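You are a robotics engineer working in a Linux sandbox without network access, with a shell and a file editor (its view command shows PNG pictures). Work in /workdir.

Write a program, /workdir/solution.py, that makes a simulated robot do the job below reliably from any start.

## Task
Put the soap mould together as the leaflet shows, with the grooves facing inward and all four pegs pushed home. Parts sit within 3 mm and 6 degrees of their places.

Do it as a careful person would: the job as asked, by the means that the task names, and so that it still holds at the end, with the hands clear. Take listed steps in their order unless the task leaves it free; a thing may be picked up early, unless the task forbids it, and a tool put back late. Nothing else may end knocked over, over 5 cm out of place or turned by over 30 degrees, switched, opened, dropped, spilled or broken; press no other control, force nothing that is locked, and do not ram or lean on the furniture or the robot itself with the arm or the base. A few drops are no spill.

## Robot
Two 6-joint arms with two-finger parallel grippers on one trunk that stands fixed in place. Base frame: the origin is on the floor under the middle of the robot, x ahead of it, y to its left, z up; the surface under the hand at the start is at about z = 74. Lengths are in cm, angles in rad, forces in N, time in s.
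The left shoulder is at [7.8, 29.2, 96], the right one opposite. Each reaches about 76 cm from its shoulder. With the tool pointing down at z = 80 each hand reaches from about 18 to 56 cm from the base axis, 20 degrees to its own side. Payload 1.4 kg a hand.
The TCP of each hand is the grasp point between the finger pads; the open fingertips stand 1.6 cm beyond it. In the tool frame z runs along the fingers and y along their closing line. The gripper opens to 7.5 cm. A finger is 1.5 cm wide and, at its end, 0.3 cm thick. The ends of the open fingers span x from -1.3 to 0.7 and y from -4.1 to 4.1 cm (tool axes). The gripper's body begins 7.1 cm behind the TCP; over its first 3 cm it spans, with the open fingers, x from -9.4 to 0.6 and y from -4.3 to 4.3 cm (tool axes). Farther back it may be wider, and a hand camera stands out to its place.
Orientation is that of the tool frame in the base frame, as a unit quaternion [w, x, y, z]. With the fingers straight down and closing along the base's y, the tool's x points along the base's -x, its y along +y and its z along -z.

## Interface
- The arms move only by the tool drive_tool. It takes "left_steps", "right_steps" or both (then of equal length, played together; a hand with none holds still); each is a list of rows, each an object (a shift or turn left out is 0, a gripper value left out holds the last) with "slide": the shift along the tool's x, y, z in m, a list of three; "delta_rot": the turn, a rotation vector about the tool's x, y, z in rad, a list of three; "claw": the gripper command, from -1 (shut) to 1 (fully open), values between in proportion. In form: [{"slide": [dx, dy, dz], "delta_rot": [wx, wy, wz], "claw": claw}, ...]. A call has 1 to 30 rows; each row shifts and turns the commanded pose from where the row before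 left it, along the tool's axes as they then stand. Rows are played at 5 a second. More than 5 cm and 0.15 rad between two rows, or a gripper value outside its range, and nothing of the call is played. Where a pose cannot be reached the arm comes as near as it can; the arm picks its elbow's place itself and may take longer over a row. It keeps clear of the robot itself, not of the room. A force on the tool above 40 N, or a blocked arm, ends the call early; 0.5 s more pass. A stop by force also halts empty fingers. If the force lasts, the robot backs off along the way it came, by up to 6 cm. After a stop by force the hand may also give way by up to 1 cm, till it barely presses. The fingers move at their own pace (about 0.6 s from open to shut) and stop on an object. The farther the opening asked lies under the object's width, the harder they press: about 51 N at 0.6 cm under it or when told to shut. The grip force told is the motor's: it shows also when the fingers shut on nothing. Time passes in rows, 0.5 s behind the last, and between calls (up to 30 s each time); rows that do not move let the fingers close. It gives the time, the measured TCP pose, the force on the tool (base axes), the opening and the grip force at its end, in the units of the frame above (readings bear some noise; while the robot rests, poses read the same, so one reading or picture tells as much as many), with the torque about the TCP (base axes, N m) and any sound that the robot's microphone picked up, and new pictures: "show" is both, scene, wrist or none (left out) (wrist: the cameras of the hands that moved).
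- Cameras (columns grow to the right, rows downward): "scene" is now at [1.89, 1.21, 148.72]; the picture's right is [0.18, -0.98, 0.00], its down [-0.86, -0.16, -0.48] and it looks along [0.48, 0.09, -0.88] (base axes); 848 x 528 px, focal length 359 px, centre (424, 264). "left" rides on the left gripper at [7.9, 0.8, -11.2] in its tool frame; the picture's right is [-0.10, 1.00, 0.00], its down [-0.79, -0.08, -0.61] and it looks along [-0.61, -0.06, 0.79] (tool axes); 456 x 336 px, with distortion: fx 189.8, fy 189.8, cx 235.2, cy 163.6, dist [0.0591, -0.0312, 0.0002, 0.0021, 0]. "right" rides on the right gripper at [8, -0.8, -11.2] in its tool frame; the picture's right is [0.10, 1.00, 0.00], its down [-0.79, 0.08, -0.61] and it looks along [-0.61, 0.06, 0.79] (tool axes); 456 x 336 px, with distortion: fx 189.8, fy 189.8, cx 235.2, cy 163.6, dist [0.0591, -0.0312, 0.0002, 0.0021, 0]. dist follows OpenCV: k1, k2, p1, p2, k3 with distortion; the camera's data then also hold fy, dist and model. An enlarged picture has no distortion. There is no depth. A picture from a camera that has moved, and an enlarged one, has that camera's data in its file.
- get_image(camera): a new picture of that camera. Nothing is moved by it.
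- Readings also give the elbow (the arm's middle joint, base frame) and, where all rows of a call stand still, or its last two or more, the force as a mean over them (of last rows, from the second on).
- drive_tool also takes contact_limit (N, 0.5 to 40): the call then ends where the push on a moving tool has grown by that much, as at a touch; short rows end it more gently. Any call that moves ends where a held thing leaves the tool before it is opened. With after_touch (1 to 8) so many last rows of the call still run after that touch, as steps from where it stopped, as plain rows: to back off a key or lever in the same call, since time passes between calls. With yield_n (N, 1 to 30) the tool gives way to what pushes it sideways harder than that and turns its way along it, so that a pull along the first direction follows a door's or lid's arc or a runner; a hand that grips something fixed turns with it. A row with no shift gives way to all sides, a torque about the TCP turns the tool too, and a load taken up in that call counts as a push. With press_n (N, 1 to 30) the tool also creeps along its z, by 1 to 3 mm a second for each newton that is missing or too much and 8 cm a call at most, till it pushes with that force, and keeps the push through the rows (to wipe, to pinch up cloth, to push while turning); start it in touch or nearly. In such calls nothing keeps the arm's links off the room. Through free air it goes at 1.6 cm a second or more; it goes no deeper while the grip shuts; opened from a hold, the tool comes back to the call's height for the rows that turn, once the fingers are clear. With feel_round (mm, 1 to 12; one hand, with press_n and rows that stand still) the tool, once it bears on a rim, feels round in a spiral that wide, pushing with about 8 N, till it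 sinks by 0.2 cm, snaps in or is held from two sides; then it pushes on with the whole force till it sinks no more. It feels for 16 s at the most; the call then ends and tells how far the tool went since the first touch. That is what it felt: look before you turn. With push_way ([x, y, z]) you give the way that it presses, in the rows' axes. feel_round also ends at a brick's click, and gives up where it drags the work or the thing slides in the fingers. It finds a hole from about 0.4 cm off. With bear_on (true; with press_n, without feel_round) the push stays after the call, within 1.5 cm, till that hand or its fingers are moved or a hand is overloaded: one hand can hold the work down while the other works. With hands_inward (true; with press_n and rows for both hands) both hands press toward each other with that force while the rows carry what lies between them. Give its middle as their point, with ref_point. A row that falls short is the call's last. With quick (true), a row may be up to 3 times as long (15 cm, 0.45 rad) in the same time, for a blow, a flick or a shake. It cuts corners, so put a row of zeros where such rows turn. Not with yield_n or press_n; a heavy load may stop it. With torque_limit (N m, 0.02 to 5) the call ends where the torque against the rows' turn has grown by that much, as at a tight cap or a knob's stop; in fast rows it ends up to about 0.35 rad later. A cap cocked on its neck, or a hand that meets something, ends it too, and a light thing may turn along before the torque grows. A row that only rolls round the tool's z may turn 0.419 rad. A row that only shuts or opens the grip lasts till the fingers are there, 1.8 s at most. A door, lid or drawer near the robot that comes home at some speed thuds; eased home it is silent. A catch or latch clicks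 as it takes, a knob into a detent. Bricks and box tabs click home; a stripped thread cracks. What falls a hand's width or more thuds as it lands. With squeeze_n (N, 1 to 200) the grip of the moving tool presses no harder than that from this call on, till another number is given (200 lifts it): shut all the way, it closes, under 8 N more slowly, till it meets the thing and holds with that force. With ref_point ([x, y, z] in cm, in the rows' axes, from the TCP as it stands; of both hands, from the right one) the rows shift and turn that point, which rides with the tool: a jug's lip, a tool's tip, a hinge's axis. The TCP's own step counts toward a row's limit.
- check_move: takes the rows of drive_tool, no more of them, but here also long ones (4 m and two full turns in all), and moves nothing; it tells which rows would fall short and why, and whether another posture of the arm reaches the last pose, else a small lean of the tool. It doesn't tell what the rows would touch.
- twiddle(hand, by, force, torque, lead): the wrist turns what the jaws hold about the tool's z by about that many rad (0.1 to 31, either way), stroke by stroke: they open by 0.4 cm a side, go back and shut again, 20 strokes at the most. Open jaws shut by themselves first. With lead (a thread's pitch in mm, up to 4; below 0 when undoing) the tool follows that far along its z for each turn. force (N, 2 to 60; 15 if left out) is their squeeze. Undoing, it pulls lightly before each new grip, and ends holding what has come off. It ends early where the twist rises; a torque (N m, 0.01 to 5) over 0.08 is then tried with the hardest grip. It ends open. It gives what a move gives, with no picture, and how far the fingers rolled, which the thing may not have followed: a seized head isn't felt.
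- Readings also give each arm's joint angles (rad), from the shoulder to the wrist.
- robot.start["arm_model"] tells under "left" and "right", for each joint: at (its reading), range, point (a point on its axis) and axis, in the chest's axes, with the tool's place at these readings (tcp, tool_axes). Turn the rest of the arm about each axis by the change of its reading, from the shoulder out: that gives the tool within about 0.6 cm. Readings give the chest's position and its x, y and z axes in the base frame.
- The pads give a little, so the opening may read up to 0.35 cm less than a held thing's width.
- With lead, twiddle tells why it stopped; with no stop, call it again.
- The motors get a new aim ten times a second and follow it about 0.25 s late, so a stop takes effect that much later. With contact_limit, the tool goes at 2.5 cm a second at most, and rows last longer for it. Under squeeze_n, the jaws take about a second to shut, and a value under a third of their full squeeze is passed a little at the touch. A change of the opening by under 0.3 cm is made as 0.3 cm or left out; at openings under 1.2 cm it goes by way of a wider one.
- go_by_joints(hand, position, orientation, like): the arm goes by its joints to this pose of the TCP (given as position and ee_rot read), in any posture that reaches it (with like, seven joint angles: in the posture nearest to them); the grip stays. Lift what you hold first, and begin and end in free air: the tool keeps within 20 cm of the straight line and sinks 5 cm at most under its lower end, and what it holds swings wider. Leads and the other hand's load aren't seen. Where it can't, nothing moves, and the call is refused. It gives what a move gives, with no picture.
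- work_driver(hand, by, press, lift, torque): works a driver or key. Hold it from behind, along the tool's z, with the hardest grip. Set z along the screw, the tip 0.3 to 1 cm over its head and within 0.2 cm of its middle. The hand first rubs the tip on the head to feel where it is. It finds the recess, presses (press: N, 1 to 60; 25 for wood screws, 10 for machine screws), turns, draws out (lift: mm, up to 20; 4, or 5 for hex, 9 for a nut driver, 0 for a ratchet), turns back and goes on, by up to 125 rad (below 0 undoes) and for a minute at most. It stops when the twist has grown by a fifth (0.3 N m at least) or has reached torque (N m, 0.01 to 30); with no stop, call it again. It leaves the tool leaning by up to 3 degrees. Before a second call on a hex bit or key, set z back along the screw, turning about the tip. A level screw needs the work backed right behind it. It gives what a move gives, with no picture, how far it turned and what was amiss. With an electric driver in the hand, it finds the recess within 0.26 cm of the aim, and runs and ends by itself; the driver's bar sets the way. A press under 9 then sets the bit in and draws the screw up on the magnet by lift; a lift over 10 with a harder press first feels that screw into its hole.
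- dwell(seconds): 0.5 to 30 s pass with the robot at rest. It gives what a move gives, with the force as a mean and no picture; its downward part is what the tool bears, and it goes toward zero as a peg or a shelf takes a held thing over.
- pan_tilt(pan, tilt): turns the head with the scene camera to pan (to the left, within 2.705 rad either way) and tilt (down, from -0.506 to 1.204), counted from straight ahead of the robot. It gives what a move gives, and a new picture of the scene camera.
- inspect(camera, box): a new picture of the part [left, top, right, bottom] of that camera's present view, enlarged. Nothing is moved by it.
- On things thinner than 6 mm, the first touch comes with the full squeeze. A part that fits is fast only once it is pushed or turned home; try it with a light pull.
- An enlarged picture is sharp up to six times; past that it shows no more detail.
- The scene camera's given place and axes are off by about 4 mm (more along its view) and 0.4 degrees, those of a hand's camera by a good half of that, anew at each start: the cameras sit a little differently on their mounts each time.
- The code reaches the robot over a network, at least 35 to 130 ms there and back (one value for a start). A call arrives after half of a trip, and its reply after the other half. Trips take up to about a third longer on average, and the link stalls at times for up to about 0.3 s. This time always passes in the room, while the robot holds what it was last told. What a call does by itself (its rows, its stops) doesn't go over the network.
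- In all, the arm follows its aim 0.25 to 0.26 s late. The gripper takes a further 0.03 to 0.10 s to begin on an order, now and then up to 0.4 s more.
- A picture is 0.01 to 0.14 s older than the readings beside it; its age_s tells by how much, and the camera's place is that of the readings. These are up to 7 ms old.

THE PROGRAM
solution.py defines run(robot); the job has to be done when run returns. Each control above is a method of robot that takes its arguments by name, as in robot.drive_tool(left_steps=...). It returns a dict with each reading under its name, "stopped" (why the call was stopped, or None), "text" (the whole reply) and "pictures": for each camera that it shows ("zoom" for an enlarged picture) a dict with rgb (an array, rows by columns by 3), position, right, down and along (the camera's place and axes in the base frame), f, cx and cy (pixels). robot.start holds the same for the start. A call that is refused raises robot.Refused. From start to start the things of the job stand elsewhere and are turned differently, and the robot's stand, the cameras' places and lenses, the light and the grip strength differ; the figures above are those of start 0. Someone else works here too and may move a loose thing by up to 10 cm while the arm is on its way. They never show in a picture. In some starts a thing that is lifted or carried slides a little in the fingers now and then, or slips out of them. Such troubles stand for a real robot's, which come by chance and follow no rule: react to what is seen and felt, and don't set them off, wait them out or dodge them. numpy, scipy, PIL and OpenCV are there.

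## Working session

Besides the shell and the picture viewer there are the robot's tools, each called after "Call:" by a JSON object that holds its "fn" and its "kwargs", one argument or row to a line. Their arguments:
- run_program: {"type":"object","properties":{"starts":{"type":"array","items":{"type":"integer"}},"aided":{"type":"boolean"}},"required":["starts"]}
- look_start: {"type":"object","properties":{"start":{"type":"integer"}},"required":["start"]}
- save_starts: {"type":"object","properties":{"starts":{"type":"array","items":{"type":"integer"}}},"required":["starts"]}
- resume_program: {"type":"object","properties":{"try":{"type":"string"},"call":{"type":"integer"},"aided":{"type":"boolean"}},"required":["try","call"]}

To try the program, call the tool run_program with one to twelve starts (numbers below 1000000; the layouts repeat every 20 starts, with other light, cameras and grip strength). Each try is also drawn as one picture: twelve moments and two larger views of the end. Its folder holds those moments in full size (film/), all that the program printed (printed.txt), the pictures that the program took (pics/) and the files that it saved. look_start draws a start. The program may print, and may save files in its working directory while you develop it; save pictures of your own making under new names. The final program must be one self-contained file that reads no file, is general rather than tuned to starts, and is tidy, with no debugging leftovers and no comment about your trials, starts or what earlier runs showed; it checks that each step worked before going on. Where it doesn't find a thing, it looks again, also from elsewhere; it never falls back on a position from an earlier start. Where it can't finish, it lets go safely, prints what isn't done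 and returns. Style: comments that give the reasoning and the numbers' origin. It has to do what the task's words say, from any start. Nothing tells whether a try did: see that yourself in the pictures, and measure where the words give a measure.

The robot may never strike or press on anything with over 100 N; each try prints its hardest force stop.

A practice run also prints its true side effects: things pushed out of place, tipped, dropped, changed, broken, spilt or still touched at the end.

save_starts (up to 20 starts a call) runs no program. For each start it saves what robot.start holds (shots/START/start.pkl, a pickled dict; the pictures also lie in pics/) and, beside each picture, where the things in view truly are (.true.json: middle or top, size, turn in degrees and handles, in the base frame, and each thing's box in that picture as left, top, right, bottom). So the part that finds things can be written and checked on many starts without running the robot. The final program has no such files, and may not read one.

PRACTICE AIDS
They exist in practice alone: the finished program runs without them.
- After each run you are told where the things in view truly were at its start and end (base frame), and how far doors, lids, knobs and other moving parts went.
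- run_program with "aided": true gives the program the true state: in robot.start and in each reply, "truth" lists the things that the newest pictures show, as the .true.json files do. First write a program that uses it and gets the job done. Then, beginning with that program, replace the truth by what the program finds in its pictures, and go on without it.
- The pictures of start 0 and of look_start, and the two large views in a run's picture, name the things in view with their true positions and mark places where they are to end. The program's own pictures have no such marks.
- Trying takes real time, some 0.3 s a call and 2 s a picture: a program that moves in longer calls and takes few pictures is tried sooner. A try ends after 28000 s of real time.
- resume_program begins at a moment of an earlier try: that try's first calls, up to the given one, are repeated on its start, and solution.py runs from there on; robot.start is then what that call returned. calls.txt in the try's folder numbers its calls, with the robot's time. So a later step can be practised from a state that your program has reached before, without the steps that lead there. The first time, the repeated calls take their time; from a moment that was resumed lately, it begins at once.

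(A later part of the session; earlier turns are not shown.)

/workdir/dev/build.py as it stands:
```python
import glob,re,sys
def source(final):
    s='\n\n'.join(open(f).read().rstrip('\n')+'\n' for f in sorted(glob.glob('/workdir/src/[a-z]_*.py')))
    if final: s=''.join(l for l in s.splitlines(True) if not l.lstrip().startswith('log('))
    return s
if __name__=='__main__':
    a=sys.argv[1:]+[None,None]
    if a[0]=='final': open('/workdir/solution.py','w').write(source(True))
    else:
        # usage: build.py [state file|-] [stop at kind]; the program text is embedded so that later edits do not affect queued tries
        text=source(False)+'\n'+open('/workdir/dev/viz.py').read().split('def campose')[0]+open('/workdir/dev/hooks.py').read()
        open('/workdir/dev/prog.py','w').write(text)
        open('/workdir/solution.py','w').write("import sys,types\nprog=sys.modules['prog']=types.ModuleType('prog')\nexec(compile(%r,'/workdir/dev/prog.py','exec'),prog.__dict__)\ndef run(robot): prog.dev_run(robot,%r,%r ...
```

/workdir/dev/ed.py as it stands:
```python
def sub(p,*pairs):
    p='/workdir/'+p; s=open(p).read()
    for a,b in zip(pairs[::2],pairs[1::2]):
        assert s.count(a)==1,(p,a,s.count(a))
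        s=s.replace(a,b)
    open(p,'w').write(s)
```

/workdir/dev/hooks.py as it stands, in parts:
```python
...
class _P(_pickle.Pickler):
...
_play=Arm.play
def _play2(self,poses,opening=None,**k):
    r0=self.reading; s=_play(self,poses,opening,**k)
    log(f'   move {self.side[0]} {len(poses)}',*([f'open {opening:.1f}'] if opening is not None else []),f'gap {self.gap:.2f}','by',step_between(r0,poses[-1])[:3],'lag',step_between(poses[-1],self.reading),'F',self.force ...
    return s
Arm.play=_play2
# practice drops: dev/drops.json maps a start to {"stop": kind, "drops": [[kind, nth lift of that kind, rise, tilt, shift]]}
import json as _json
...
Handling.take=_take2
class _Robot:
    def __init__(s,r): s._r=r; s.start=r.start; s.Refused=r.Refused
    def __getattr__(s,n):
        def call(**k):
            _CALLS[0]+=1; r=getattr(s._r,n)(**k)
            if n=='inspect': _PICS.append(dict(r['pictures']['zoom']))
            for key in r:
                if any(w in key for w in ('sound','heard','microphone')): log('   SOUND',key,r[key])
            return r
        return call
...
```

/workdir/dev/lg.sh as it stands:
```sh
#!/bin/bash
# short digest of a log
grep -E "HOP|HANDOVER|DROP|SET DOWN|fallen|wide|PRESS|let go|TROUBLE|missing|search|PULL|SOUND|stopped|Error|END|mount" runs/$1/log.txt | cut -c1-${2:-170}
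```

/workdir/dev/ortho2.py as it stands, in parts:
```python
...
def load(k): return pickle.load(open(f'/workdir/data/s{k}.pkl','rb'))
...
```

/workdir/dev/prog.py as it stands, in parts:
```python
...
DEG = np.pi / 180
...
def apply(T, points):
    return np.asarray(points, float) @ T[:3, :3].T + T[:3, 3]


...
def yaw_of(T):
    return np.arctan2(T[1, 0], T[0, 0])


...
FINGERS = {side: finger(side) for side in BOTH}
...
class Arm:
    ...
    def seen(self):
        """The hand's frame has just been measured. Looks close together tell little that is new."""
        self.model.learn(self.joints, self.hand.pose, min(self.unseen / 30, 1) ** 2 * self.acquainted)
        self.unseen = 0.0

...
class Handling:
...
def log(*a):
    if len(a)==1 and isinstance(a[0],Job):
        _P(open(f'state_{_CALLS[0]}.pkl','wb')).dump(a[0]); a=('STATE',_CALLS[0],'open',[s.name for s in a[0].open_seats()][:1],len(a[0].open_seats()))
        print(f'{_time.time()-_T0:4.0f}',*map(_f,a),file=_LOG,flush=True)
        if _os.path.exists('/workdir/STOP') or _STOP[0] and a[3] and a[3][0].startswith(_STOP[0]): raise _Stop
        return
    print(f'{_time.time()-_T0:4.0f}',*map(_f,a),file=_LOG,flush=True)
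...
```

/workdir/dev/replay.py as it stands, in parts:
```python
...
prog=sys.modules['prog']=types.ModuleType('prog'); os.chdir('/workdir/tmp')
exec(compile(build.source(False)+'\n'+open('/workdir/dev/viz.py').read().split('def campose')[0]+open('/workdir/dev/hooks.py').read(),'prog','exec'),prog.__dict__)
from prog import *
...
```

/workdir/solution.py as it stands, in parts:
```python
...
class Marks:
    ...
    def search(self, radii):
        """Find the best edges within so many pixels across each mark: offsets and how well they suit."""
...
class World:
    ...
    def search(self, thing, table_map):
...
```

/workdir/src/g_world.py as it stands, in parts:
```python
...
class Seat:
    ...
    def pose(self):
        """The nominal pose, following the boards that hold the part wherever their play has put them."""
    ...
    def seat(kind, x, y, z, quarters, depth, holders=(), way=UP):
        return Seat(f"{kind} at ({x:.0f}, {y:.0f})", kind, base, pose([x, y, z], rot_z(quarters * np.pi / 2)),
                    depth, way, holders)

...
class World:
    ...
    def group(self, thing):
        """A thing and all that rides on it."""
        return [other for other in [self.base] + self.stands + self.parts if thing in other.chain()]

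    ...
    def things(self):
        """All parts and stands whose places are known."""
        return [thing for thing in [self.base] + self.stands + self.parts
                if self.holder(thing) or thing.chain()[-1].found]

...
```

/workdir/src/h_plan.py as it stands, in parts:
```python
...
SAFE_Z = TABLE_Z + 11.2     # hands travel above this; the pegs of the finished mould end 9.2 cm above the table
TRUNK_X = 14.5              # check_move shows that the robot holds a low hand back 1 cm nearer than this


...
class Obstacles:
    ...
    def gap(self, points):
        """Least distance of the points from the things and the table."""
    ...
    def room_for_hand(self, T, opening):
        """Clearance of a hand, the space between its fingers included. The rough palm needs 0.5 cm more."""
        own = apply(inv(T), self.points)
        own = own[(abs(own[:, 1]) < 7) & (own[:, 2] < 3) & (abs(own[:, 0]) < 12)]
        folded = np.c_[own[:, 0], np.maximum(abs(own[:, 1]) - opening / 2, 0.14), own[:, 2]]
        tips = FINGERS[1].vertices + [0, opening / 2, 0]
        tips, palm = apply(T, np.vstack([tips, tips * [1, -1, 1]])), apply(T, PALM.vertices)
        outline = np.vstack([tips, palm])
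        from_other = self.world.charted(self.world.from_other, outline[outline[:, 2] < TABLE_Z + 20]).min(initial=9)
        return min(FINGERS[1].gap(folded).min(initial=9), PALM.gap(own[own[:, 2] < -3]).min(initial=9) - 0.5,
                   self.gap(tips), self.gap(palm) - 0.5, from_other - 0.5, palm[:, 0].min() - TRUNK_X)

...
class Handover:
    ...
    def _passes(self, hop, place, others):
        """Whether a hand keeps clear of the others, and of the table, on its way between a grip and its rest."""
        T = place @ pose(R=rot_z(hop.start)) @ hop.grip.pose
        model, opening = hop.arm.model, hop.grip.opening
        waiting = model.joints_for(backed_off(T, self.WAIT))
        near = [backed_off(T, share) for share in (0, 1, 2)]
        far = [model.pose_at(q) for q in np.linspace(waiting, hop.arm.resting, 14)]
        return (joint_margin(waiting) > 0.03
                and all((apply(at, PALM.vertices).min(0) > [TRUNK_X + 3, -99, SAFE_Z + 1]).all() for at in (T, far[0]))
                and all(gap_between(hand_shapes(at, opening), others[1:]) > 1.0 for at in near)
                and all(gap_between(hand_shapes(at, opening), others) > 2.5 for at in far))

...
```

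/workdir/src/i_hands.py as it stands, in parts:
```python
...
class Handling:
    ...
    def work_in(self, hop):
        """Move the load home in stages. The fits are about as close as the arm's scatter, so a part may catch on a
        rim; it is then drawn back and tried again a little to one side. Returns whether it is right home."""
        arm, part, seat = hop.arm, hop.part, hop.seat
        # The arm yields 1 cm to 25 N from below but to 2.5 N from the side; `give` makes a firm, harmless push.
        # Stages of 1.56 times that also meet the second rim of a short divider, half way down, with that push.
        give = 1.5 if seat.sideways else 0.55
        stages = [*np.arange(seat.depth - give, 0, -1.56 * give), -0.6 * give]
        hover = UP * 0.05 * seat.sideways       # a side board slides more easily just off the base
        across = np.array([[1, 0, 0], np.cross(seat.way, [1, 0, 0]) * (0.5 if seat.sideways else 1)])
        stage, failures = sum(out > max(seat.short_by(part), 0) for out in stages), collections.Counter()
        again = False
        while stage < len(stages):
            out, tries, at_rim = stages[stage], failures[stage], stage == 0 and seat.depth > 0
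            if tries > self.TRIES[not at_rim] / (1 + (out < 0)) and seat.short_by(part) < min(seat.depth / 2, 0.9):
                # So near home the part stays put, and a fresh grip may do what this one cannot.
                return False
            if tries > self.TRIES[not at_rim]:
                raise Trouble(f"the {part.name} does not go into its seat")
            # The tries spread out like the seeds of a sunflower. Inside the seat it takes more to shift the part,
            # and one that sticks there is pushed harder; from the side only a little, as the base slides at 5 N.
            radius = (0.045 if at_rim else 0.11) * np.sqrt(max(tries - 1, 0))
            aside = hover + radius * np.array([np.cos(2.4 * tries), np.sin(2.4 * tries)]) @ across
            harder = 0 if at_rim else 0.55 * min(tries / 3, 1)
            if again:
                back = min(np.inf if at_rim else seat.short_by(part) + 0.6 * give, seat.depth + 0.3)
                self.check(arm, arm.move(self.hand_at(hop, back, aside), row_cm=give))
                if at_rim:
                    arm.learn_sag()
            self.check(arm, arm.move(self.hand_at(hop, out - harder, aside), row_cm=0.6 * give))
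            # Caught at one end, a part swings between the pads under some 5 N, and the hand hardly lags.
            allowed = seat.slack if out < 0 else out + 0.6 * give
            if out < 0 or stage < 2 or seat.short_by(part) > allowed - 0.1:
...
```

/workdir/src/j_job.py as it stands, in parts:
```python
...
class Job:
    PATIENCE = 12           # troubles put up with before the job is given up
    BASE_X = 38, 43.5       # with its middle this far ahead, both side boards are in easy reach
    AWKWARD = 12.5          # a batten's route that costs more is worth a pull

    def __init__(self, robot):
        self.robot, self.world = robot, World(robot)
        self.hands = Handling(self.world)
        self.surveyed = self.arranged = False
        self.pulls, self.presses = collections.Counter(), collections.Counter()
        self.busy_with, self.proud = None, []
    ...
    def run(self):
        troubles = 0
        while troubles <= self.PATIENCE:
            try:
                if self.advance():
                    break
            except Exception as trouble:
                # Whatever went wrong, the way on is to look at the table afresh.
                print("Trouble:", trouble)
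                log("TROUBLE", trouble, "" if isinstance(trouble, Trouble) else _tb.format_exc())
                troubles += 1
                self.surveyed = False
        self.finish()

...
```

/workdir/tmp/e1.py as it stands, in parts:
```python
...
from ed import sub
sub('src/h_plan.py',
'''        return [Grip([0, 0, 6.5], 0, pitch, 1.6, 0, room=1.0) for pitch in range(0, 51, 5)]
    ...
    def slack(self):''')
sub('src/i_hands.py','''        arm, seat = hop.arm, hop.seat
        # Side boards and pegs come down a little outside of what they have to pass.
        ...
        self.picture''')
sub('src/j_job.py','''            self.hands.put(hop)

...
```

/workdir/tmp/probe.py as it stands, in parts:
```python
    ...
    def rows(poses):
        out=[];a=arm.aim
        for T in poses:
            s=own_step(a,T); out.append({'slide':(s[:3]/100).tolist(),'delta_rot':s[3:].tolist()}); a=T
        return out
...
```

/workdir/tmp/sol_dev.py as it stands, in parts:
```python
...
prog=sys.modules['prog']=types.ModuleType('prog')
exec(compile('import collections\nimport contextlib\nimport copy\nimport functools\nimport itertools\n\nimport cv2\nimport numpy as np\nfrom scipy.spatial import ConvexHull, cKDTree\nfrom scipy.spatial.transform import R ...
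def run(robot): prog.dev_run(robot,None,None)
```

```bash
cd /workdir && cp tmp/sol_dev.py solution.py && cat > dev/inner.py <<'E'
import sys,glob,re
for r in sorted(sum((glob.glob(f'/workdir/runs/{p}*/log.txt') for p in sys.argv[1:]),[])):
    hop=None; rows=[]
    def flush():
        if rows and any(t>0 and o!=rows[0][0] for o,t,s,f in rows): print(r.split('/')[-2],hop,' '.join(f'{o}:{t}/{s}/{f:.0f}' for o,t,s,f in rows))
    for l in open(r):
        w=l.split()
        if len(w)>1 and w[1] in('HOP','PRESS'): flush(); hop=' '.join(w[1:6])+' '+(re.search(r'pitch -?\d+',l) or [''])[0]; rows=[]
        if len(w)>1 and w[1]=='stage': rows.append((float(w[2]),int(w[4]),float(w[6]),float(w[-1].strip(']'))))
    flush()
E
python dev/inner.py 018 021 025 | cut -c1-330
```

```text
018_start26 HOP peg 3 right at pitch 20 2.93:0/3.03/0 2.07:0/2.29/0 1.21:0/1.48/0 0.36:0/0.76/1 0.36:1/0.42/0 -0.33:0/0.15/5
018_start26 HOP peg 3 left at pitch 15 2.93:0/3.26/0 2.93:1/3.12/-0 2.07:0/2.32/1 1.21:0/1.59/-0 1.21:1/1.26/1 0.36:0/0.57/-0 -0.33:0/0.01/2
018_start26 HOP peg 1 right at pitch 30 2.93:0/2.96/0 2.07:0/2.42/0 2.07:1/2.2/1 1.21:0/1.46/0 0.36:0/0.77/0 0.36:1/0.57/0 -0.33:0/0.01/1
018_start26 HOP short divider 1 right pitch 45 4.45:0/4.35/-1 3.59:0/3.84/-0 2.73:0/2.91/-1 1.88:0/2.27/-1 1.88:1/1.84/-0 1.02:0/1.24/-1 0.16:0/0.45/0 -0.33:0/0.24/4 -0.33:1/0.12/4
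018_start26 HOP short divider 2 right pitch 30 4.45:0/4.58/-1 3.59:0/3.83/-1 2.73:0/2.83/0 1.88:0/2.85/10 1.88:1/2.83/14 1.88:2/2.94/17 1.88:3/1.6/-0 1.02:0/1.02/0 0.16:0/0.52/2 0.16:1/0.37/5 -0.33:0/0.39/8 -0.33:1/0.38/7 -0.33:2/0.48/11 -0.33:3/0.41/16 -0.33:4/0.42/15 -0.33:5/0.42/17 -0.33:6/0.37/16 -0.33:7/0.39/15 -0.33:8/0.4/
018_start26 HOP short divider 2 right pitch 30 4.45:0/4.51/-0 3.59:0/3.78/-1 2.73:0/2.83/1 1.88:0/2.07/0 1.02:0/1.18/1 0.16:0/0.38/2 -0.33:0/0.22/5 -0.33:1/0.23/8 -0.33:2/0.23/10 -0.33:3/0.28/12 -0.33:4/0.22/14 -0.33:5/0.26/13 -0.33:6/0.26/14 -0.33:7/0.29/13 -0.33:8/0.23/14 -0.33:9/0.23/11 -0.33:10/0.27/13 -0.33:11/0.31/15 -0.33
018_start26 HOP short divider 2 right pitch 30 4.45:0/5.31/8 4.45:1/4.48/-1 3.59:0/3.66/-0 2.73:0/2.89/-1 1.88:0/2.06/-1 1.02:0/1.29/-0 0.16:0/0.5/0 0.16:1/0.28/2 -0.33:0/0.26/7 -0.33:1/0.28/11 -0.33:2/0.29/11 -0.33:3/0.34/14 -0.33:4/0.33/15 -0.33:5/0.32/14 -0.33:6/0.33/15 -0.33:7/0.36/17 -0.33:8/0.31/16 -0.33:9/0.29/13 -0.33:10
018_start26 HOP short divider 2 right pitch 30 4.45:0/5.24/10 4.45:1/4.52/0 3.59:0/3.8/-0 2.73:0/2.88/2 1.88:0/2.71/9 1.88:1/2.78/12 1.88:2/2.92/17 1.88:3/1.64/0 1.02:0/1.07/-1 0.16:0/0.41/3 -0.33:0/0.38/6 -0.33:1/0.41/10 -0.33:2/0.42/15 -0.33:3/0.43/13 -0.33:4/0.4/16 -0.33:5/0.41/18 -0.33:6/0.4/16 -0.33:7/0.45/19 -0.33:8/0.46/1
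018_start26 HOP short divider 2 right pitch 30 4.45:0/4.55/-0 3.59:0/3.75/-0 2.73:0/2.94/-0 1.88:0/2.38/1 1.88:1/1.86/0 1.02:0/1.28/1 0.16:0/0.38/1 -0.33:0/0.36/6 -0.33:1/0.34/11 -0.33:2/0.37/11 -0.33:3/0.38/12 -0.33:4/0.37/15 -0.33:5/0.4/16 -0.33:6/0.39/16 -0.33:7/0.37/17 -0.33:8/0.35/16 -0.33:9/0.38/16 -0.33:10/0.43/17 -0.33:1
018_start27 HOP short divider 1 right pitch 35 4.45:0/4.23/0 3.59:0/3.68/1 2.73:0/2.62/-1 1.88:0/1.87/0 1.02:0/1.03/0 0.16:0/0.21/0 -0.33:0/0.19/5 -0.33:1/0.2/9 -0.33:2/0.19/10 -0.33:3/0.27/16 -0.33:4/0.29/14 -0.33:5/0.26/15 -0.33:6/0.35/17 -0.33:7/0.35/14 -0.33:8/0.33/18 -0.33:9/0.4/15 -0.33:10/0.34/17 -0.33:11/0.45/17 -0.33:12
018_start27 HOP short divider 1 right pitch 35 4.45:0/4.09/-0 3.59:0/3.62/0 2.73:0/2.74/-0 1.88:0/1.83/-0 1.02:0/1.03/1 0.16:0/0.33/4 -0.33:0/0.31/7 -0.33:1/0.33/12 -0.33:2/0.39/15 -0.33:3/0.36/19 -0.33:4/0.37/17 -0.33:5/0.29/17 -0.33:6/0.33/17 -0.33:7/0.35/16 -0.33:8/0.26/16 -0.33:9/0.29/16 -0.33:10/0.28/17 -0.33:11/0.31/16 -0.
018_start27 HOP short divider 1 right pitch 35 4.45:0/4.55/-1 3.59:0/3.66/0 2.73:0/2.78/1 1.88:0/1.96/1 1.02:0/0.89/-0 0.16:0/0.3/4 -0.33:0/0.44/7 -0.33:1/0.5/10 -0.33:2/0.35/16 -0.33:3/0.59/17 -0.33:4/0.59/17 -0.33:5/0.69/21 -0.33:6/0.62/20 -0.33:7/0.55/21 -0.33:8/0.52/20 -0.33:9/0.65/21 -0.33:10/0.56/21 -0.33:11/0.53/23 -0.33:
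018_start27 HOP short divider 1 right pitch 35 4.45:0/4.27/-1 3.59:0/3.63/-1 2.73:0/2.81/0 1.88:0/1.95/-0 1.02:0/1.08/0 0.16:0/0.7/6 0.16:1/0.64/6 0.16:2/0.44/9 -0.33:0/0.41/9 -0.33:1/0.42/13 -0.33:2/0.41/14 -0.33:3/0.37/17 -0.33:4/0.3/18 -0.33:5/0.3/16 -0.33:6/0.27/16 -0.33:7/0.31/19 -0.33:8/0.51/15 -0.33:9/0.28/17 -0.33:10/0.3
018_start28 HOP peg 1 left at pitch 10 2.93:0/3.08/1 2.07:0/2.18/1 1.21:0/1.37/1 0.36:0/0.45/1 -0.33:0/1.16/8 -0.33:1/1.74/19 -0.33:2/1.58/27 -0.33:3/1.42/32 -0.33:4/1.49/36 -0.33:5/1.51/38 -0.33:6/1.51/36 -0.33:7/1.67/37
018_start29 HOP side board 1 left pitch 15 2.1:0/3.5/2 2.1:1/3.02/3 2.1:2/3.13/5 2.1:3/3.35/4 2.1:4/2.7/2 -0.9:0/0.26/-0 -0.9:1/0.26/-2 -0.9:2/0.19/1 -0.9:3/0.14/-3
018_start29 HOP short divider 2 right pitch 40 4.45:0/4.3/-1 3.59:0/3.88/0 2.73:0/2.74/-0 1.88:0/1.92/0 1.02:0/1.1/0 0.16:0/0.28/0 -0.33:0/0.26/5 -0.33:1/0.3/7 -0.33:2/0.24/9 -0.33:3/0.22/10 -0.33:4/0.2/13 -0.33:5/0.33/14 -0.33:6/0.32/14 -0.33:7/0.33/14 -0.33:8/0.37/13 -0.33:9/0.3/15 -0.33:10/0.35/10 -0.33:11/0.37/13 -0.33:12/0.
021_start40 HOP short divider 1 right pitch 25 4.45:0/4.64/1 3.59:0/3.57/-1 2.73:0/2.81/-1 1.88:0/1.98/0 1.02:0/1.2/1 0.16:0/0.5/1 0.16:1/0.13/2 -0.33:0/0.17/7
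021_start42 HOP short divider 3 right pitch 10 4.45:0/4.56/-0 3.59:0/3.54/1 2.73:0/2.58/0 1.88:0/2.54/12 1.88:1/1.78/0 1.02:0/1.16/-0 0.16:0/0.28/3 -0.33:0/0.08/13
021_start43 HOP peg 2 right at pitch 25 2.93:0/3.49/7 2.93:1/3.55/7 2.93:2/2.96/-0 2.07:0/2.26/0 1.21:0/1.38/1 0.36:0/0.53/0 -0.33:0/0.4/9 -0.33:1/0.41/14 -0.33:2/0.4/16 -0.33:3/0.4/18 -0.33:4/0.4/18 -0.33:5/0.4/19 -0.33:6/0.4/19
021_start43 HOP peg 2 right at pitch 25 2.93:0/3.62/7 2.93:1/2.96/0 2.07:0/2.25/0 1.21:0/1.32/0 0.36:0/1.06/0 0.36:1/1.14/1 0.36:2/1.29/-0 0.36:3/1.32/0 0.36:4/1.38/0 0.36:5/1.4/0 0.36:6/1.38/0
021_start46 HOP peg 1 right at pitch 50 2.93:0/3.19/0 2.07:0/2.5/1 2.07:1/2.21/-1 1.21:0/1.21/-0 0.36:0/0.72/1 0.36:1/0.58/2 -0.33:0/0.02/0
021_start46 HOP peg 2 right at pitch 30 2.93:0/3.34/0 2.93:1/3.28/1 2.93:2/3.16/0 2.07:0/2.06/-1 1.21:0/1.44/1 0.36:0/0.71/1 0.36:1/0.52/1 -0.33:0/-0.02/3
021_start49 HOP short divider 1 right pitch 30 4.45:0/4.45/0 3.59:0/3.6/0 2.73:0/2.74/0 1.88:0/2.63/10 1.88:1/2.6/13 1.88:2/1.59/0 1.02:0/1.05/1 0.16:0/0.29/3 -0.33:0/0.14/9
025_start63 HOP short divider 1 right pitch 25 4.45:0/4.71/1 3.59:0/3.83/-0 2.73:0/2.92/0 1.88:0/2.1/-0 1.02:0/1.2/-0 0.16:0/0.52/0 0.16:1/0.17/0 -0.33:0/-0.02/2
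025_start63 HOP short divider 2 right pitch 20 4.45:0/4.57/-1 3.59:0/3.88/0 2.73:0/3.05/-0 1.88:0/2.22/-0 1.88:1/1.91/-0 1.02:0/1.32/0 0.16:0/0.52/0 0.16:1/0.3/-1 -0.33:0/-0.02/-0
025_start72 HOP peg 2 right at pitch 35 2.93:0/3.28/0 2.93:1/3.25/1 2.07:0/2.31/0 1.21:0/1.47/1 0.36:0/0.74/1 0.36:1/0.5/2 -0.33:0/0.02/0
025_start72 HOP short divider 1 right pitch 40 4.45:0/4.8/1 4.45:1/4.68/-1 3.59:0/3.76/-1 2.73:0/2.94/0 1.88:0/2.0/0 1.02:0/1.36/-0 1.02:1/1.09/0 0.16:0/0.41/-0 -0.33:0/0.07/4
025_start72 HOP short divider 2 right pitch 30 4.45:0/4.72/1 3.59:0/3.74/-0 2.73:0/3.05/-0 1.88:0/2.07/-0 1.02:0/1.41/-1 1.02:1/1.09/1 0.16:0/0.45/0 -0.33:0/0.1/4
025_start72 HOP short divider 3 right pitch 20 4.45:0/4.53/0 3.59:0/3.71/0 2.73:0/2.8/-0 1.88:0/2.05/0 1.02:0/1.2/1 0.16:0/0.55/-1 0.16:1/0.37/4 -0.33:0/0.31/10
025_start72 HOP short divider 4 right pitch 10 4.45:0/4.46/-1 3.59:0/3.7/0 2.73:0/2.93/0 1.88:0/2.31/-0 1.88:1/2.06/0 1.02:0/1.25/-1 0.16:0/0.33/0 -0.33:0/0.05/4
025_start75 HOP short divider 3 left pitch 25 4.45:0/4.48/1 3.59:0/3.6/1 2.73:0/2.66/0 1.88:0/2.6/22 1.88:1/2.6/28
025_start76 HOP side board 1 left pitch 15 2.1:0/2.47/-3 -0.9:0/0.28/-0 -0.9:1/0.08/-2
```

```bash
cd /workdir && python - <<'E'
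import sys; sys.path.insert(0,'dev')
from ed import sub
sub('src/i_hands.py',
'''        give = 1.5 if seat.sideways else 0.55
''','''        give = 1.5 if seat.sideways else 0.55
        enough = 4 if seat.sideways else 20     # N; the base slides at about 5
''',
'''        again = False
        while stage''','''        again, harder = False, 0.0
        while stage''',
'''            # The tries spread out like the seeds of a sunflower. Inside the seat it takes more to shift the part,
            # and one that sticks there is pushed harder; from the side only a little, as the base slides at 5 N.
''','''            # The tries spread out like the seeds of a sunflower. Inside the seat it takes more to shift the part,
            # and one that sticks there is pushed harder, if there is force to spare.
''',
'''            harder = 0 if at_rim else 0.55 * min(tries / 3, 1)
''','''            spare = arm.force @ seat.pose[:3, :3] @ seat.way < enough
            harder = min(harder + 0.18 * spare, 0.55) if again and not at_rim else 0.0
''')
sub('src/h_plan.py',
'''TRUNK_X = 14.5              # check_move shows that the robot holds a low hand back 1 cm nearer than this
''','''TRUNK_X, TRUNK_TOP = 17.8, 86.6     # check_move holds a hand back at 16.4 and 86.2, as read; readings may be 2 cm off
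''',
'''self.gap(palm) - 0.5, from_other - 0.5, palm[:, 0].min() - TRUNK_X)''',
'''self.gap(palm) - 0.5, from_other - 0.5, from_trunk)''',
'''        return min(FINGERS[1].gap(folded)''','''        from_trunk = (palm[:, ::2] - [TRUNK_X, TRUNK_TOP]).max(1).min()
        return min(FINGERS[1].gap(folded)''',
'''[TRUNK_X + 3, -99, SAFE_Z + 1]''','''[TRUNK_X, -99, SAFE_Z + 1]''')
E
for s in 73 74 76; do echo == $s; grep -n -B3 -A14 "TROUBLE" runs/025_start$s/log.txt | grep -v examined | cut -c1-175; done | head -90
```

```text
== 73
509-1296    move l 4 gap 0.40 by [0.12 0.16 2.09] lag [-0.13 -0.00 -0.13 | 0.2  0.1  0.1] F [-1, 1, 0] 
510-1301    SOUND heard thud
511-1301    move l 20 gap 0.00 by [1.09 38.76 7.85] lag [ 6.39 -14.24  3.48 |-0.1  2.2  0.8] F [2, -2, 1] stopped in row 14 (left hand): the held thing left the tool; the comm
512:1301 TROUBLE the short divider 3 is no longer in the left hand 
513-1301 STATE 622 open ['short divider at (-2, 0)'] 3
514-1302    move l 2 open 2.0 gap 2.00 by [0.00 0.00 0.00] lag [ 0.01  0.02 -0.04 | 0.1  0.1  0.0] F [1, 0, -1] 
515-1307    move l 29 gap 2.00 by [-33.93 50.27 5.68] lag [ 0.06  0.01  0.09 | 0.1  0.4  0.1] F [0, 1, -1] 
516-1317 fallen 160/0.83/74.2 154/0.83/74.2 160/0.83/74.1 155/0.83/74.1 113/0.79/74.2
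517-1317 search short divider 3 0.83 True [45.88 -0.44 74.30] 179.10 90.54
== 74
788-1853    move l 2 open 0.0 gap 1.90 by [0.33 0.19 0.12] lag [-0.40 -0.14 -0.24 | 0.1 -0.0  0.0] F [2, 1, 2] 
789-1854    move l 2 gap 1.90 by [0.35 0.03 1.03] lag [-0.35 -0.16 -0.32 | 0.3  0.2  0.1] F [2, 1, -1] 
790-1856    move l 22 gap 0.00 by [-2.54 -41.24 10.53] lag [ 2.33 41.03 -0.97 | 0.4  0.8 91.4] F [-2, -2, -1] stopped in row 6 (left hand): the held thing left the tool; the c
791:1856 TROUBLE the batten 1 is no longer in the left hand 
792-1856 STATE 970 open ['batten at (0, -5)'] 2
793-1857    move l 2 open 2.0 gap 2.00 by [0.00 0.00 0.00] lag [-0.02  0.01 -0.02 | 0.0  0.0  0.0] F [0, 0, -2] 
794-1859    move l 17 gap 2.00 by [-35.65 -6.08 11.95] lag [ 0.07  0.01 -0.02 |-0.0 -0.1 -0.4] F [1, 2, 1] 
795-1865 search batten 1 0.66 False [48.90 65.21 74.00] 169.52 0.00
== 76
34- 179    move l 2 gap 1.75 by [0.00 0.00 0.80] lag [-0.03  0.07 -0.19 | 0.1  0.1  0.0] F [0, 1, -1] 
35- 186    SOUND heard thud
36- 186    move l 22 gap 0.00 by [-2.83 19.46 10.71] lag [ 0.96 -2.36  0.23 |-0.8  0.0 -11.4] F [1, 0, 0] stopped in row 20 (left hand): the held thing left the tool; the comm
37: 186 TROUBLE the end board 1 is no longer in the left hand 
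38- 186 STATE 33 open ['end board at (-13, 0)'] 2
39- 188    move l 2 open 2.0 gap 2.00 by [0.00 0.00 0.00] lag [-0.02 -0.01 -0.03 |-0.0 -0.0  0.1] F [0, -1, 0] 
40- 193    move l 19 gap 2.00 by [-25.35 34.19 7.71] lag [ 0.01 -0.02 -0.13 | 0.2  0.3  0.3] F [-1, -1, 0] 
41- 209 fallen 87/0.57/75.8 75/0.57/75.4 87/0.57/75.8 75/0.57/75.4 87/0.57/75.8 75/0.57/75.4 87/0.57/75.8 75/0.57/75.4 73/0.60/75.8 66/0.59/75.3
42- 209 search end board 1 0.57 True [37.80 19.36 75.82] 68.36 0.18
43- 210 STATE 41 open ['end board at (-13, 0)'] 2
44- 210 STATE 41 open ['end board at (-13, 0)'] 2
45- 210 HOP end board 1 left at 0, heading 0, pitch 10 -> end board at (13, 0) 4.00 1
46- 226    move l 34 open 3.2 gap 3.20 by [26.86 -35.73 -11.54] lag [-0.07  0.09 -0.02 | 0.2  0.0  0.2] F [-1, 2, 0] 
47- 229    look 8 l un 209 sup 0.60 0.61 low 0.53 hand [-0.07  0.13 -0.06 |-0.1  0.3 -0.2] end board 1 [-0.01 -0.00  0.01 |-0.1  0.1 -0.0] 0.53
48- 230    move l 2 gap 3.20 by [-0.05 0.01 -2.73] lag [-0.01  0.09  0.10 | 0.1 -0.3  0.1] F [0, 0, -1] 
49- 233    look 9 l un 3 sup 0.55 0.60 low 0.49 hand [-0.15 -0.02 -0.00 | 0.1  0.0  0.3] end board 1 [ 0.00 -0.00 -0.01 |-0.0  0.0 -0.0] 0.49
50- 234    move l 4 gap 3.20 by [-0.05 -0.30 -3.31] lag [ 0.05  0.08  0.04 | 0.3 -0.2 -0.0] F [1, -1, 1] 
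51- 237    look 10 l un 3 sup 0.47 0.63 low 0.50 hand [ 0.14 -0.02  0.00 |-0.1 -0.0 -0.2] end board 1 [-0.01  0.00  0.02 |-0.1 -0.0 -0.0] 0.50
52- 239    move l 2 open 0.0 gap 1.76 by [-0.05 -0.08 -0.04] lag [ 0.05  0.09  0.02 | 0.2 -0.2 -0.0] F [1, 1, 4] 
53- 241    move l 2 gap 1.76 by [0.00 0.00 0.80] lag [ 0.02  0.03 -0.22 | 0.0  0.2 -0.0] F [0, 0, -2] 
54- 243    move l 24 gap 0.00 by [2.64 16.69 8.77] lag [-2.68 -16.49 -0.56 |-0.8 -3.1 -111.3] F [0, 0, -1] stopped in row 5 (left hand): the held thing left the tool; the comm
55: 243 TROUBLE the end board 1 is no longer in the left hand 
56- 243 STATE 54 open ['end board at (-13, 0)'] 2
57- 245    move l 2 open 2.0 gap 2.00 by [0.00 0.00 0.00] lag [-0.04 -0.03 -0.06 | 0.0  0.2 -0.0] F [0, 0, 0] 
58- 252    move l 34 gap 2.00 by [-26.68 35.57 8.88] lag [ 0.03  0.08  0.06 | 0.1 -0.2 -0.1] F [0, 1, 0] 
59- 268 fallen 88/0.57/75.8 77/0.57/75.4 88/0.57/75.8 77/0.57/75.4 88/0.57/75.8 77/0.57/75.4 88/0.57/75.8 77/0.57/75.4 73/0.60/75.8 68/0.59/75.3
60- 268 search end board 1 0.57 True [37.90 19.43 75.82] 72.77 0.17
61- 269 STATE 63 open ['end board at (-13, 0)'] 2
62- 269 STATE 63 open ['end board at (-13, 0)'] 2
63- 269 HOP end board 1 left at 0, heading 0, pitch 5 -> end board at (13, 0) 4.04 1
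64- 282    move l 33 open 3.2 gap 3.20 by [26.75 -35.83 -11.89] lag [-0.03 -0.02 -0.02 | 0.1  0.4  0.3] F [-1, 1, 0] 
65- 285    look 11 l un 234 sup 0.61 0.60 low 0.54 hand [-0.01  0.06 -0.02 | 0.1 -0.1 -0.1] end board 1 [-0.01 -0.01  0.02 |-0.2  0.1 -0.0] 0.54
66- 286    move l 2 gap 3.20 by [-0.05 0.03 -2.58] lag [-0.05 -0.10  0.08 | 0.0  0.3  0.0] F [-1, 1, 0] 
67- 289    look 12 l un 3 sup 0.56 0.60 low 0.51 hand [-0.01 -0.03  0.00 |-0.1 -0.0 -0.0] end board 1 [ 0.00 -0.00 -0.01 |-0.0  0.0 -0.0] 0.51
68- 291    move l 4 gap 3.20 by [0.04 -0.08 -3.28] lag [ 0.01 -0.08  0.10 | 0.0  0.2 -0.1] F [0, 1, 1] 
69- 293    look 13 l un 3 sup 0.47 0.61 low 0.49 hand [-0.01  0.00 -0.00 |-0.0 -0.0  0.1] end board 1 [-0.00  0.00  0.02 |-0.1  0.0 -0.0] 0.49
```

```bash
cd /workdir && python - <<'E'
import sys; sys.path.insert(0,'dev')
from ed import sub
sub('src/j_job.py',
'''    PATIENCE = 12           # troubles put up with before the job is given up
''','''    PATIENCE = 8            # troubles put up with over any one part before the job is given up
''',
'''        troubles = 0
        while troubles <= self.PATIENCE:''','''        troubles = collections.Counter()
        while max(troubles.values(), default=0) <= self.PATIENCE:''',
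'''                troubles += 1
''','''                troubles[len(self.world.group(self.world.base))] += 1
''')
s=open('dev/hooks.py').read()
a=s.index('# practice drops'); b=s.index('class _Robot')
s=s[:a]+'''# practice drops at a random moment of a carry. start // 1000: 1 all kinds, 2 no boards, 3 boards only (and stop at the pegs)
_START=int((_os.getcwd().split('start')+['0'])[1]); _MODE=_START//1000%10; _RNG=np.random.default_rng(_START); _ARMED=[None]; _TRUTH={}
_CFG={'drops':_MODE,'stop':'peg' if _MODE==3 else None}; _DROPPED=collections.Counter()
_take=Handling.take
def _take2(self,hop):
    _take(self,hop); board='board' in hop.part.kind
    p={1:0.22,2:0.3*(not board),3:0.5*board}.get(_CFG.get('drops'),0)
    _ARMED[0]=_RNG.uniform(0.12,1) if _RNG.random()<p and not _DROPPED[hop.part.name] else None
Handling.take=_take2
def _play3(self,poses,opening=None,**k):
    if _ARMED[0] and self.load is not None and len(poses)>5:
        n=max(int(_ARMED[0]*len(poses)),1); _ARMED[0]=None; _DROPPED[self.load.name]+=1
        _play2(self,poses[:n],opening,**k); log('DROP',self.load.name,n,len(poses),self.load.pose[:3,3],yaw_of(self.load.pose)/DEG)
        _play(self,[self.aim]*2,self.grip.width+1.5); _play(self,[self.aim]*2,0); return 'dropped'
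    return _play2(self,poses,opening,**k)
Arm.play=_play3
_search=World.search
def _search2(self,thing,table_map):
    _search(self,thing,table_map)
    if self.levelled and thing in self.parts and self.from_edge.size>1:
        log('truth',_TRUTH.get(thing.kind))
        _N[0]+=1; f=open(f'survey{_N[0]:03d}.pkl','wb'); _P(f).dump((self,thing))
        _pickle.dump([{**p,'rgb':cv2.imencode('.jpg',p['rgb'],[1,95,cv2.IMWRITE_JPEG_SAMPLING_FACTOR,cv2.IMWRITE_JPEG_SAMPLING_FACTOR_444])[1]} for p in _PICS[-len(table_map.views):]],f); f.close()
        log('survey saved',_N[0])
World.search=_search2
'''+s[b:]
s=s.replace('''            for key in r:
''','''            if n=='inspect' and k['camera']=='scene' and r.get('truth'):
                open('truth.txt','a').write(f"{_CALLS[0]} {r['truth']}\\n")
            for key in r:
''')
open('dev/hooks.py','w').write(s)
E
python -c "
import json,glob
d=json.load(open(glob.glob('/workdir/shots/0/pics/*scene*.true.json')[0])); print(str(d)[:900])"; cat dev/fall0.py dev/replay.py
```

```text
{'time_s': 0.0, 'things': [{'name': 'soap mould base', 'centre': [40.9, 15.8, 74.9], 'size': [33.0, 23.0, 1.8], 'yaw': -87.0, 'tilt': 0, 'foot_top_z': [74.0, 75.8], 'box': [312, 217, 469, 320]}, {'name': 'mould end board', 'centre': [46.6, -6.4, 77.6], 'size': [1.8, 22.0, 7.2], 'yaw': -92.0, 'tilt': 0, 'foot_top_z': [74.0, 81.2], 'box': [482, 213, 504, 298]}, {'name': 'mould side board', 'centre': [47.9, 38.0, 76.5], 'size': [31.0, 1.4, 5.0], 'yaw': -1.0, 'tilt': 0, 'foot_top_z': [74.0, 79.0], 'box': [287, 234, 302, 281]}, {'name': 'long divider', 'centre': [51.6, 46.5, 77.1], 'size': [24.6, 0.5, 5.0], 'yaw': -7.0, 'tilt': 0, 'foot_top_z': [74.6, 79.6], 'box': [254, 160, 310, 247]}, {'name': 'top batten', 'centre': [67.5, 7.7, 74.6], 'size': [29.0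, 2.0, 1.3], 'yaw': -96.0, 'tilt': 0, 'foot_top_z': [74.0, 75.3], 'box': [395, 167, 501, 200]}, {'name': 'mould end board', 'centre': [46.2, -1
# offline: survey with recorded tiles, then plan a hand-over
import sys,json,glob
sys.path.insert(0,'/workdir/dev')
from replay import *
def pics(run,call,n=6):
    """the first n enlarged pictures after that call"""
    before=sum('inspect' in l for l in open(f'/workdir/runs/{run}/calls.txt').read().splitlines()[:int(call)]); out=[]
    for f in sorted(glob.glob(f'/workdir/runs/{run}/pics/*_zoom.png'),key=lambda f:int(f.split('/')[-1].split('_')[0]))[before:before+n]:
        d=json.load(open(f[:-3]+'json')); d['rgb']=cv2.imread(f)[:,:,::-1].copy(); out.append(d)
    return out
def upgrade(job):
    for p in [job.world.base]+job.world.stands+job.world.parts:
        p.__dict__.setdefault("fallen",False); p.__dict__.setdefault('mishaps',collections.Counter())
    for st in job.world.slots+sum(job.world.steps,[]): st.__dict__.setdefault('risk',0.)
    for a in job.world.arms:
        if not hasattr(a,'model'): a.model=Kinematics(a.side); a.resting=np.array([a.sign*1.35,0.1,1.7,1.3,0,0])
def show(world,things,name='a'):
    ims=[]
    for t in things:
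        v=max(world.map.views,key=lambda v:np.minimum(v.pixels(t.pose[:3,3])[0],v.size-v.pixels(t.pose[:3,3])[0]).min())
        m=Marks(v,[t],world.bodies(),4); m.search(np.full(len(m.uv),4.)); ims.append(prog.draw(m,1))
    cv2.imwrite(f'/workdir/tmp/{name}.png',np.hstack(ims)[:,:,::-1])
if __name__=='__main__':
    run,call=sys.argv[1],sys.argv[2]
    r=R(); job=prog._load(f'/workdir/runs/{run}/state_{call}.pkl',r); upgrade(job); w=job.world; r.pics=pics(run,call)
    prog._LOG=sys.stdout
    for a in w.arms:
        if a.lost_load: w.lose(a.load); a.load=None
        a.hand.local=a.model.pose_at(a.resting)
        for n,f in zip(a.links,arm_frames(a.side,a.resting)): n.local=f
    t0=time.time(); w.survey(); print('survey',time.time()-t0)
    fallen=[p for p in w.parts if p.fallen]; show(w,fallen)
    for p in fallen:
        seat=next(s for st in w.steps for s in st if s.kind==p.kind and s.part is None)
        t0=time.time(); print('route',len(Planner(w,p,seat).route()),time.time()-t0)
        for margin in (0.3,0.1,-0.1):
            t0=time.time(); H=Handover(w,p,seat,margin); ok=H.plan(); print(margin,ok,time.time()-t0,[(a.side,[(round(float(c),1),g.name) for c,g in H._picks(a)[:3]]) for a in w.arms])
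            if ok: print(H.give.arm.side,H.give.grip.name,'->',H.take.grip.name,H.take.start,H.take.cost,H.place[:3,3],yaw_of(H.place)/DEG,tilt_of(H.place)/DEG); break
# replay.py RUN N... : redo looks offline with the present source
import sys,types,pickle,io,glob,os,time
sys.path.insert(0,'/workdir/dev'); import build
prog=sys.modules['prog']=types.ModuleType('prog'); os.chdir('/workdir/tmp')
exec(compile(build.source(False)+'\n'+open('/workdir/dev/viz.py').read().split('def campose')[0]+open('/workdir/dev/hooks.py').read(),'prog','exec'),prog.__dict__)
from prog import *
np.set_printoptions(precision=2,suppress=True,linewidth=170)
class R:
    def inspect(s,**k): return {'pictures':{'zoom':s.pics.pop(0)}}
def state(run,n):
    r=R(); f=open(f'/workdir/runs/{run}/pre{int(n):03d}.pkl','rb'); S=prog._load(f,r)
    r.pics=[{**p,'rgb':cv2.imdecode(p['rgb'],1)} for p in pickle.load(f)]; return S
if __name__=='__main__':
    for n in sys.argv[2:]:
        h,arm,middle,doubts,a,k=state(sys.argv[1],n); t0=time.time()
        first=next(iter(doubts),None)
        if first in h.world.stands: doubts={first:doubts[first],**h.world.play_in(first)}
        before={d:d.local for d in doubts}
        try:
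            fit=h.look(arm,middle,doubts,*a,**k)
            for d in doubts: print(d.name,prog._f(own_step(before[d],d.local)),np.round(fit.support(d if d in fit.parts else arm.load),2))
        except Trouble as e: print(e)
        print(f'{time.time()-t0:.1f}s')
```

```bash
cd /workdir && python - <<'E'
s=open('dev/hooks.py').read()
a=s.index("        log('truth',_TRUTH"); b=s.index('World.search=_search2')
s=s[:a]+'''        seen={str(t['centre']):t for ts in _TRUTH for t in ts if thing.kind in t['name']}
        known=[apply(o.pose,o.shape.bounds.mean(0)) for o in self.things() if o.kind==thing.kind and o is not thing]
        if seen: log('   truth',*[(t['centre'],t['yaw'],t['tilt']) for t in seen.values() if all(np.linalg.norm(k-t['centre'])>1.3 for k in known)],'mine',apply(thing.pose,thing.shape.bounds.mean(0)))
'''+s[b:]
s=s.replace('_TRUTH={}','_TRUTH=collections.deque(maxlen=6)')
s=s.replace('''                open('truth.txt','a').write(f"{_CALLS[0]} {r['truth']}\\n")
''','''                _TRUTH.append(r['truth']['things'] if isinstance(r['truth'],dict) and 'things' in r['truth'] else r['truth'])
''')
s=s.replace("        seen={str(t","        with contextlib.suppress(Exception):\n          seen={str(t").replace("        known=[","          known=[").replace("        if seen: log","          if seen: log")
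open('dev/hooks.py','w').write(s)
E
sed -i 's/DROP|/DROP|truth|/' dev/lg.sh; python dev/build.py - && cd dev && time timeout 570 python ghost.py 15,16,17,3,8 2>&1 | awk '/==/{print; next} /HOP/{if ($(NF-1)>9) print; next} {print}' | cut -c1-160
```

```text
== layout 15
== layout 16
== layout 17
PULL base left 20.0 8.0
PULL batten 1 left 12 30.0 roll 0 8.0 6.0
HOP peg 4 right at 0, heading 0, pitch 35 -> peg at (-13, 9) 9.1 2
== layout 3
PULL base left 15.0 6.5
PULL batten 2 left 0 30.0 roll 0 9.0 4.8
== layout 8
PULL base left 20.0 5.0
PULL batten 2 left 6 35.0 roll 0 9.0 5.5
HOP side board 1 left at -4, heading 0, pitch -5 -> side board at (0, 8) 9.2 1
real	3m7.492s
user	3m26.551s
sys	0m7.050s
```

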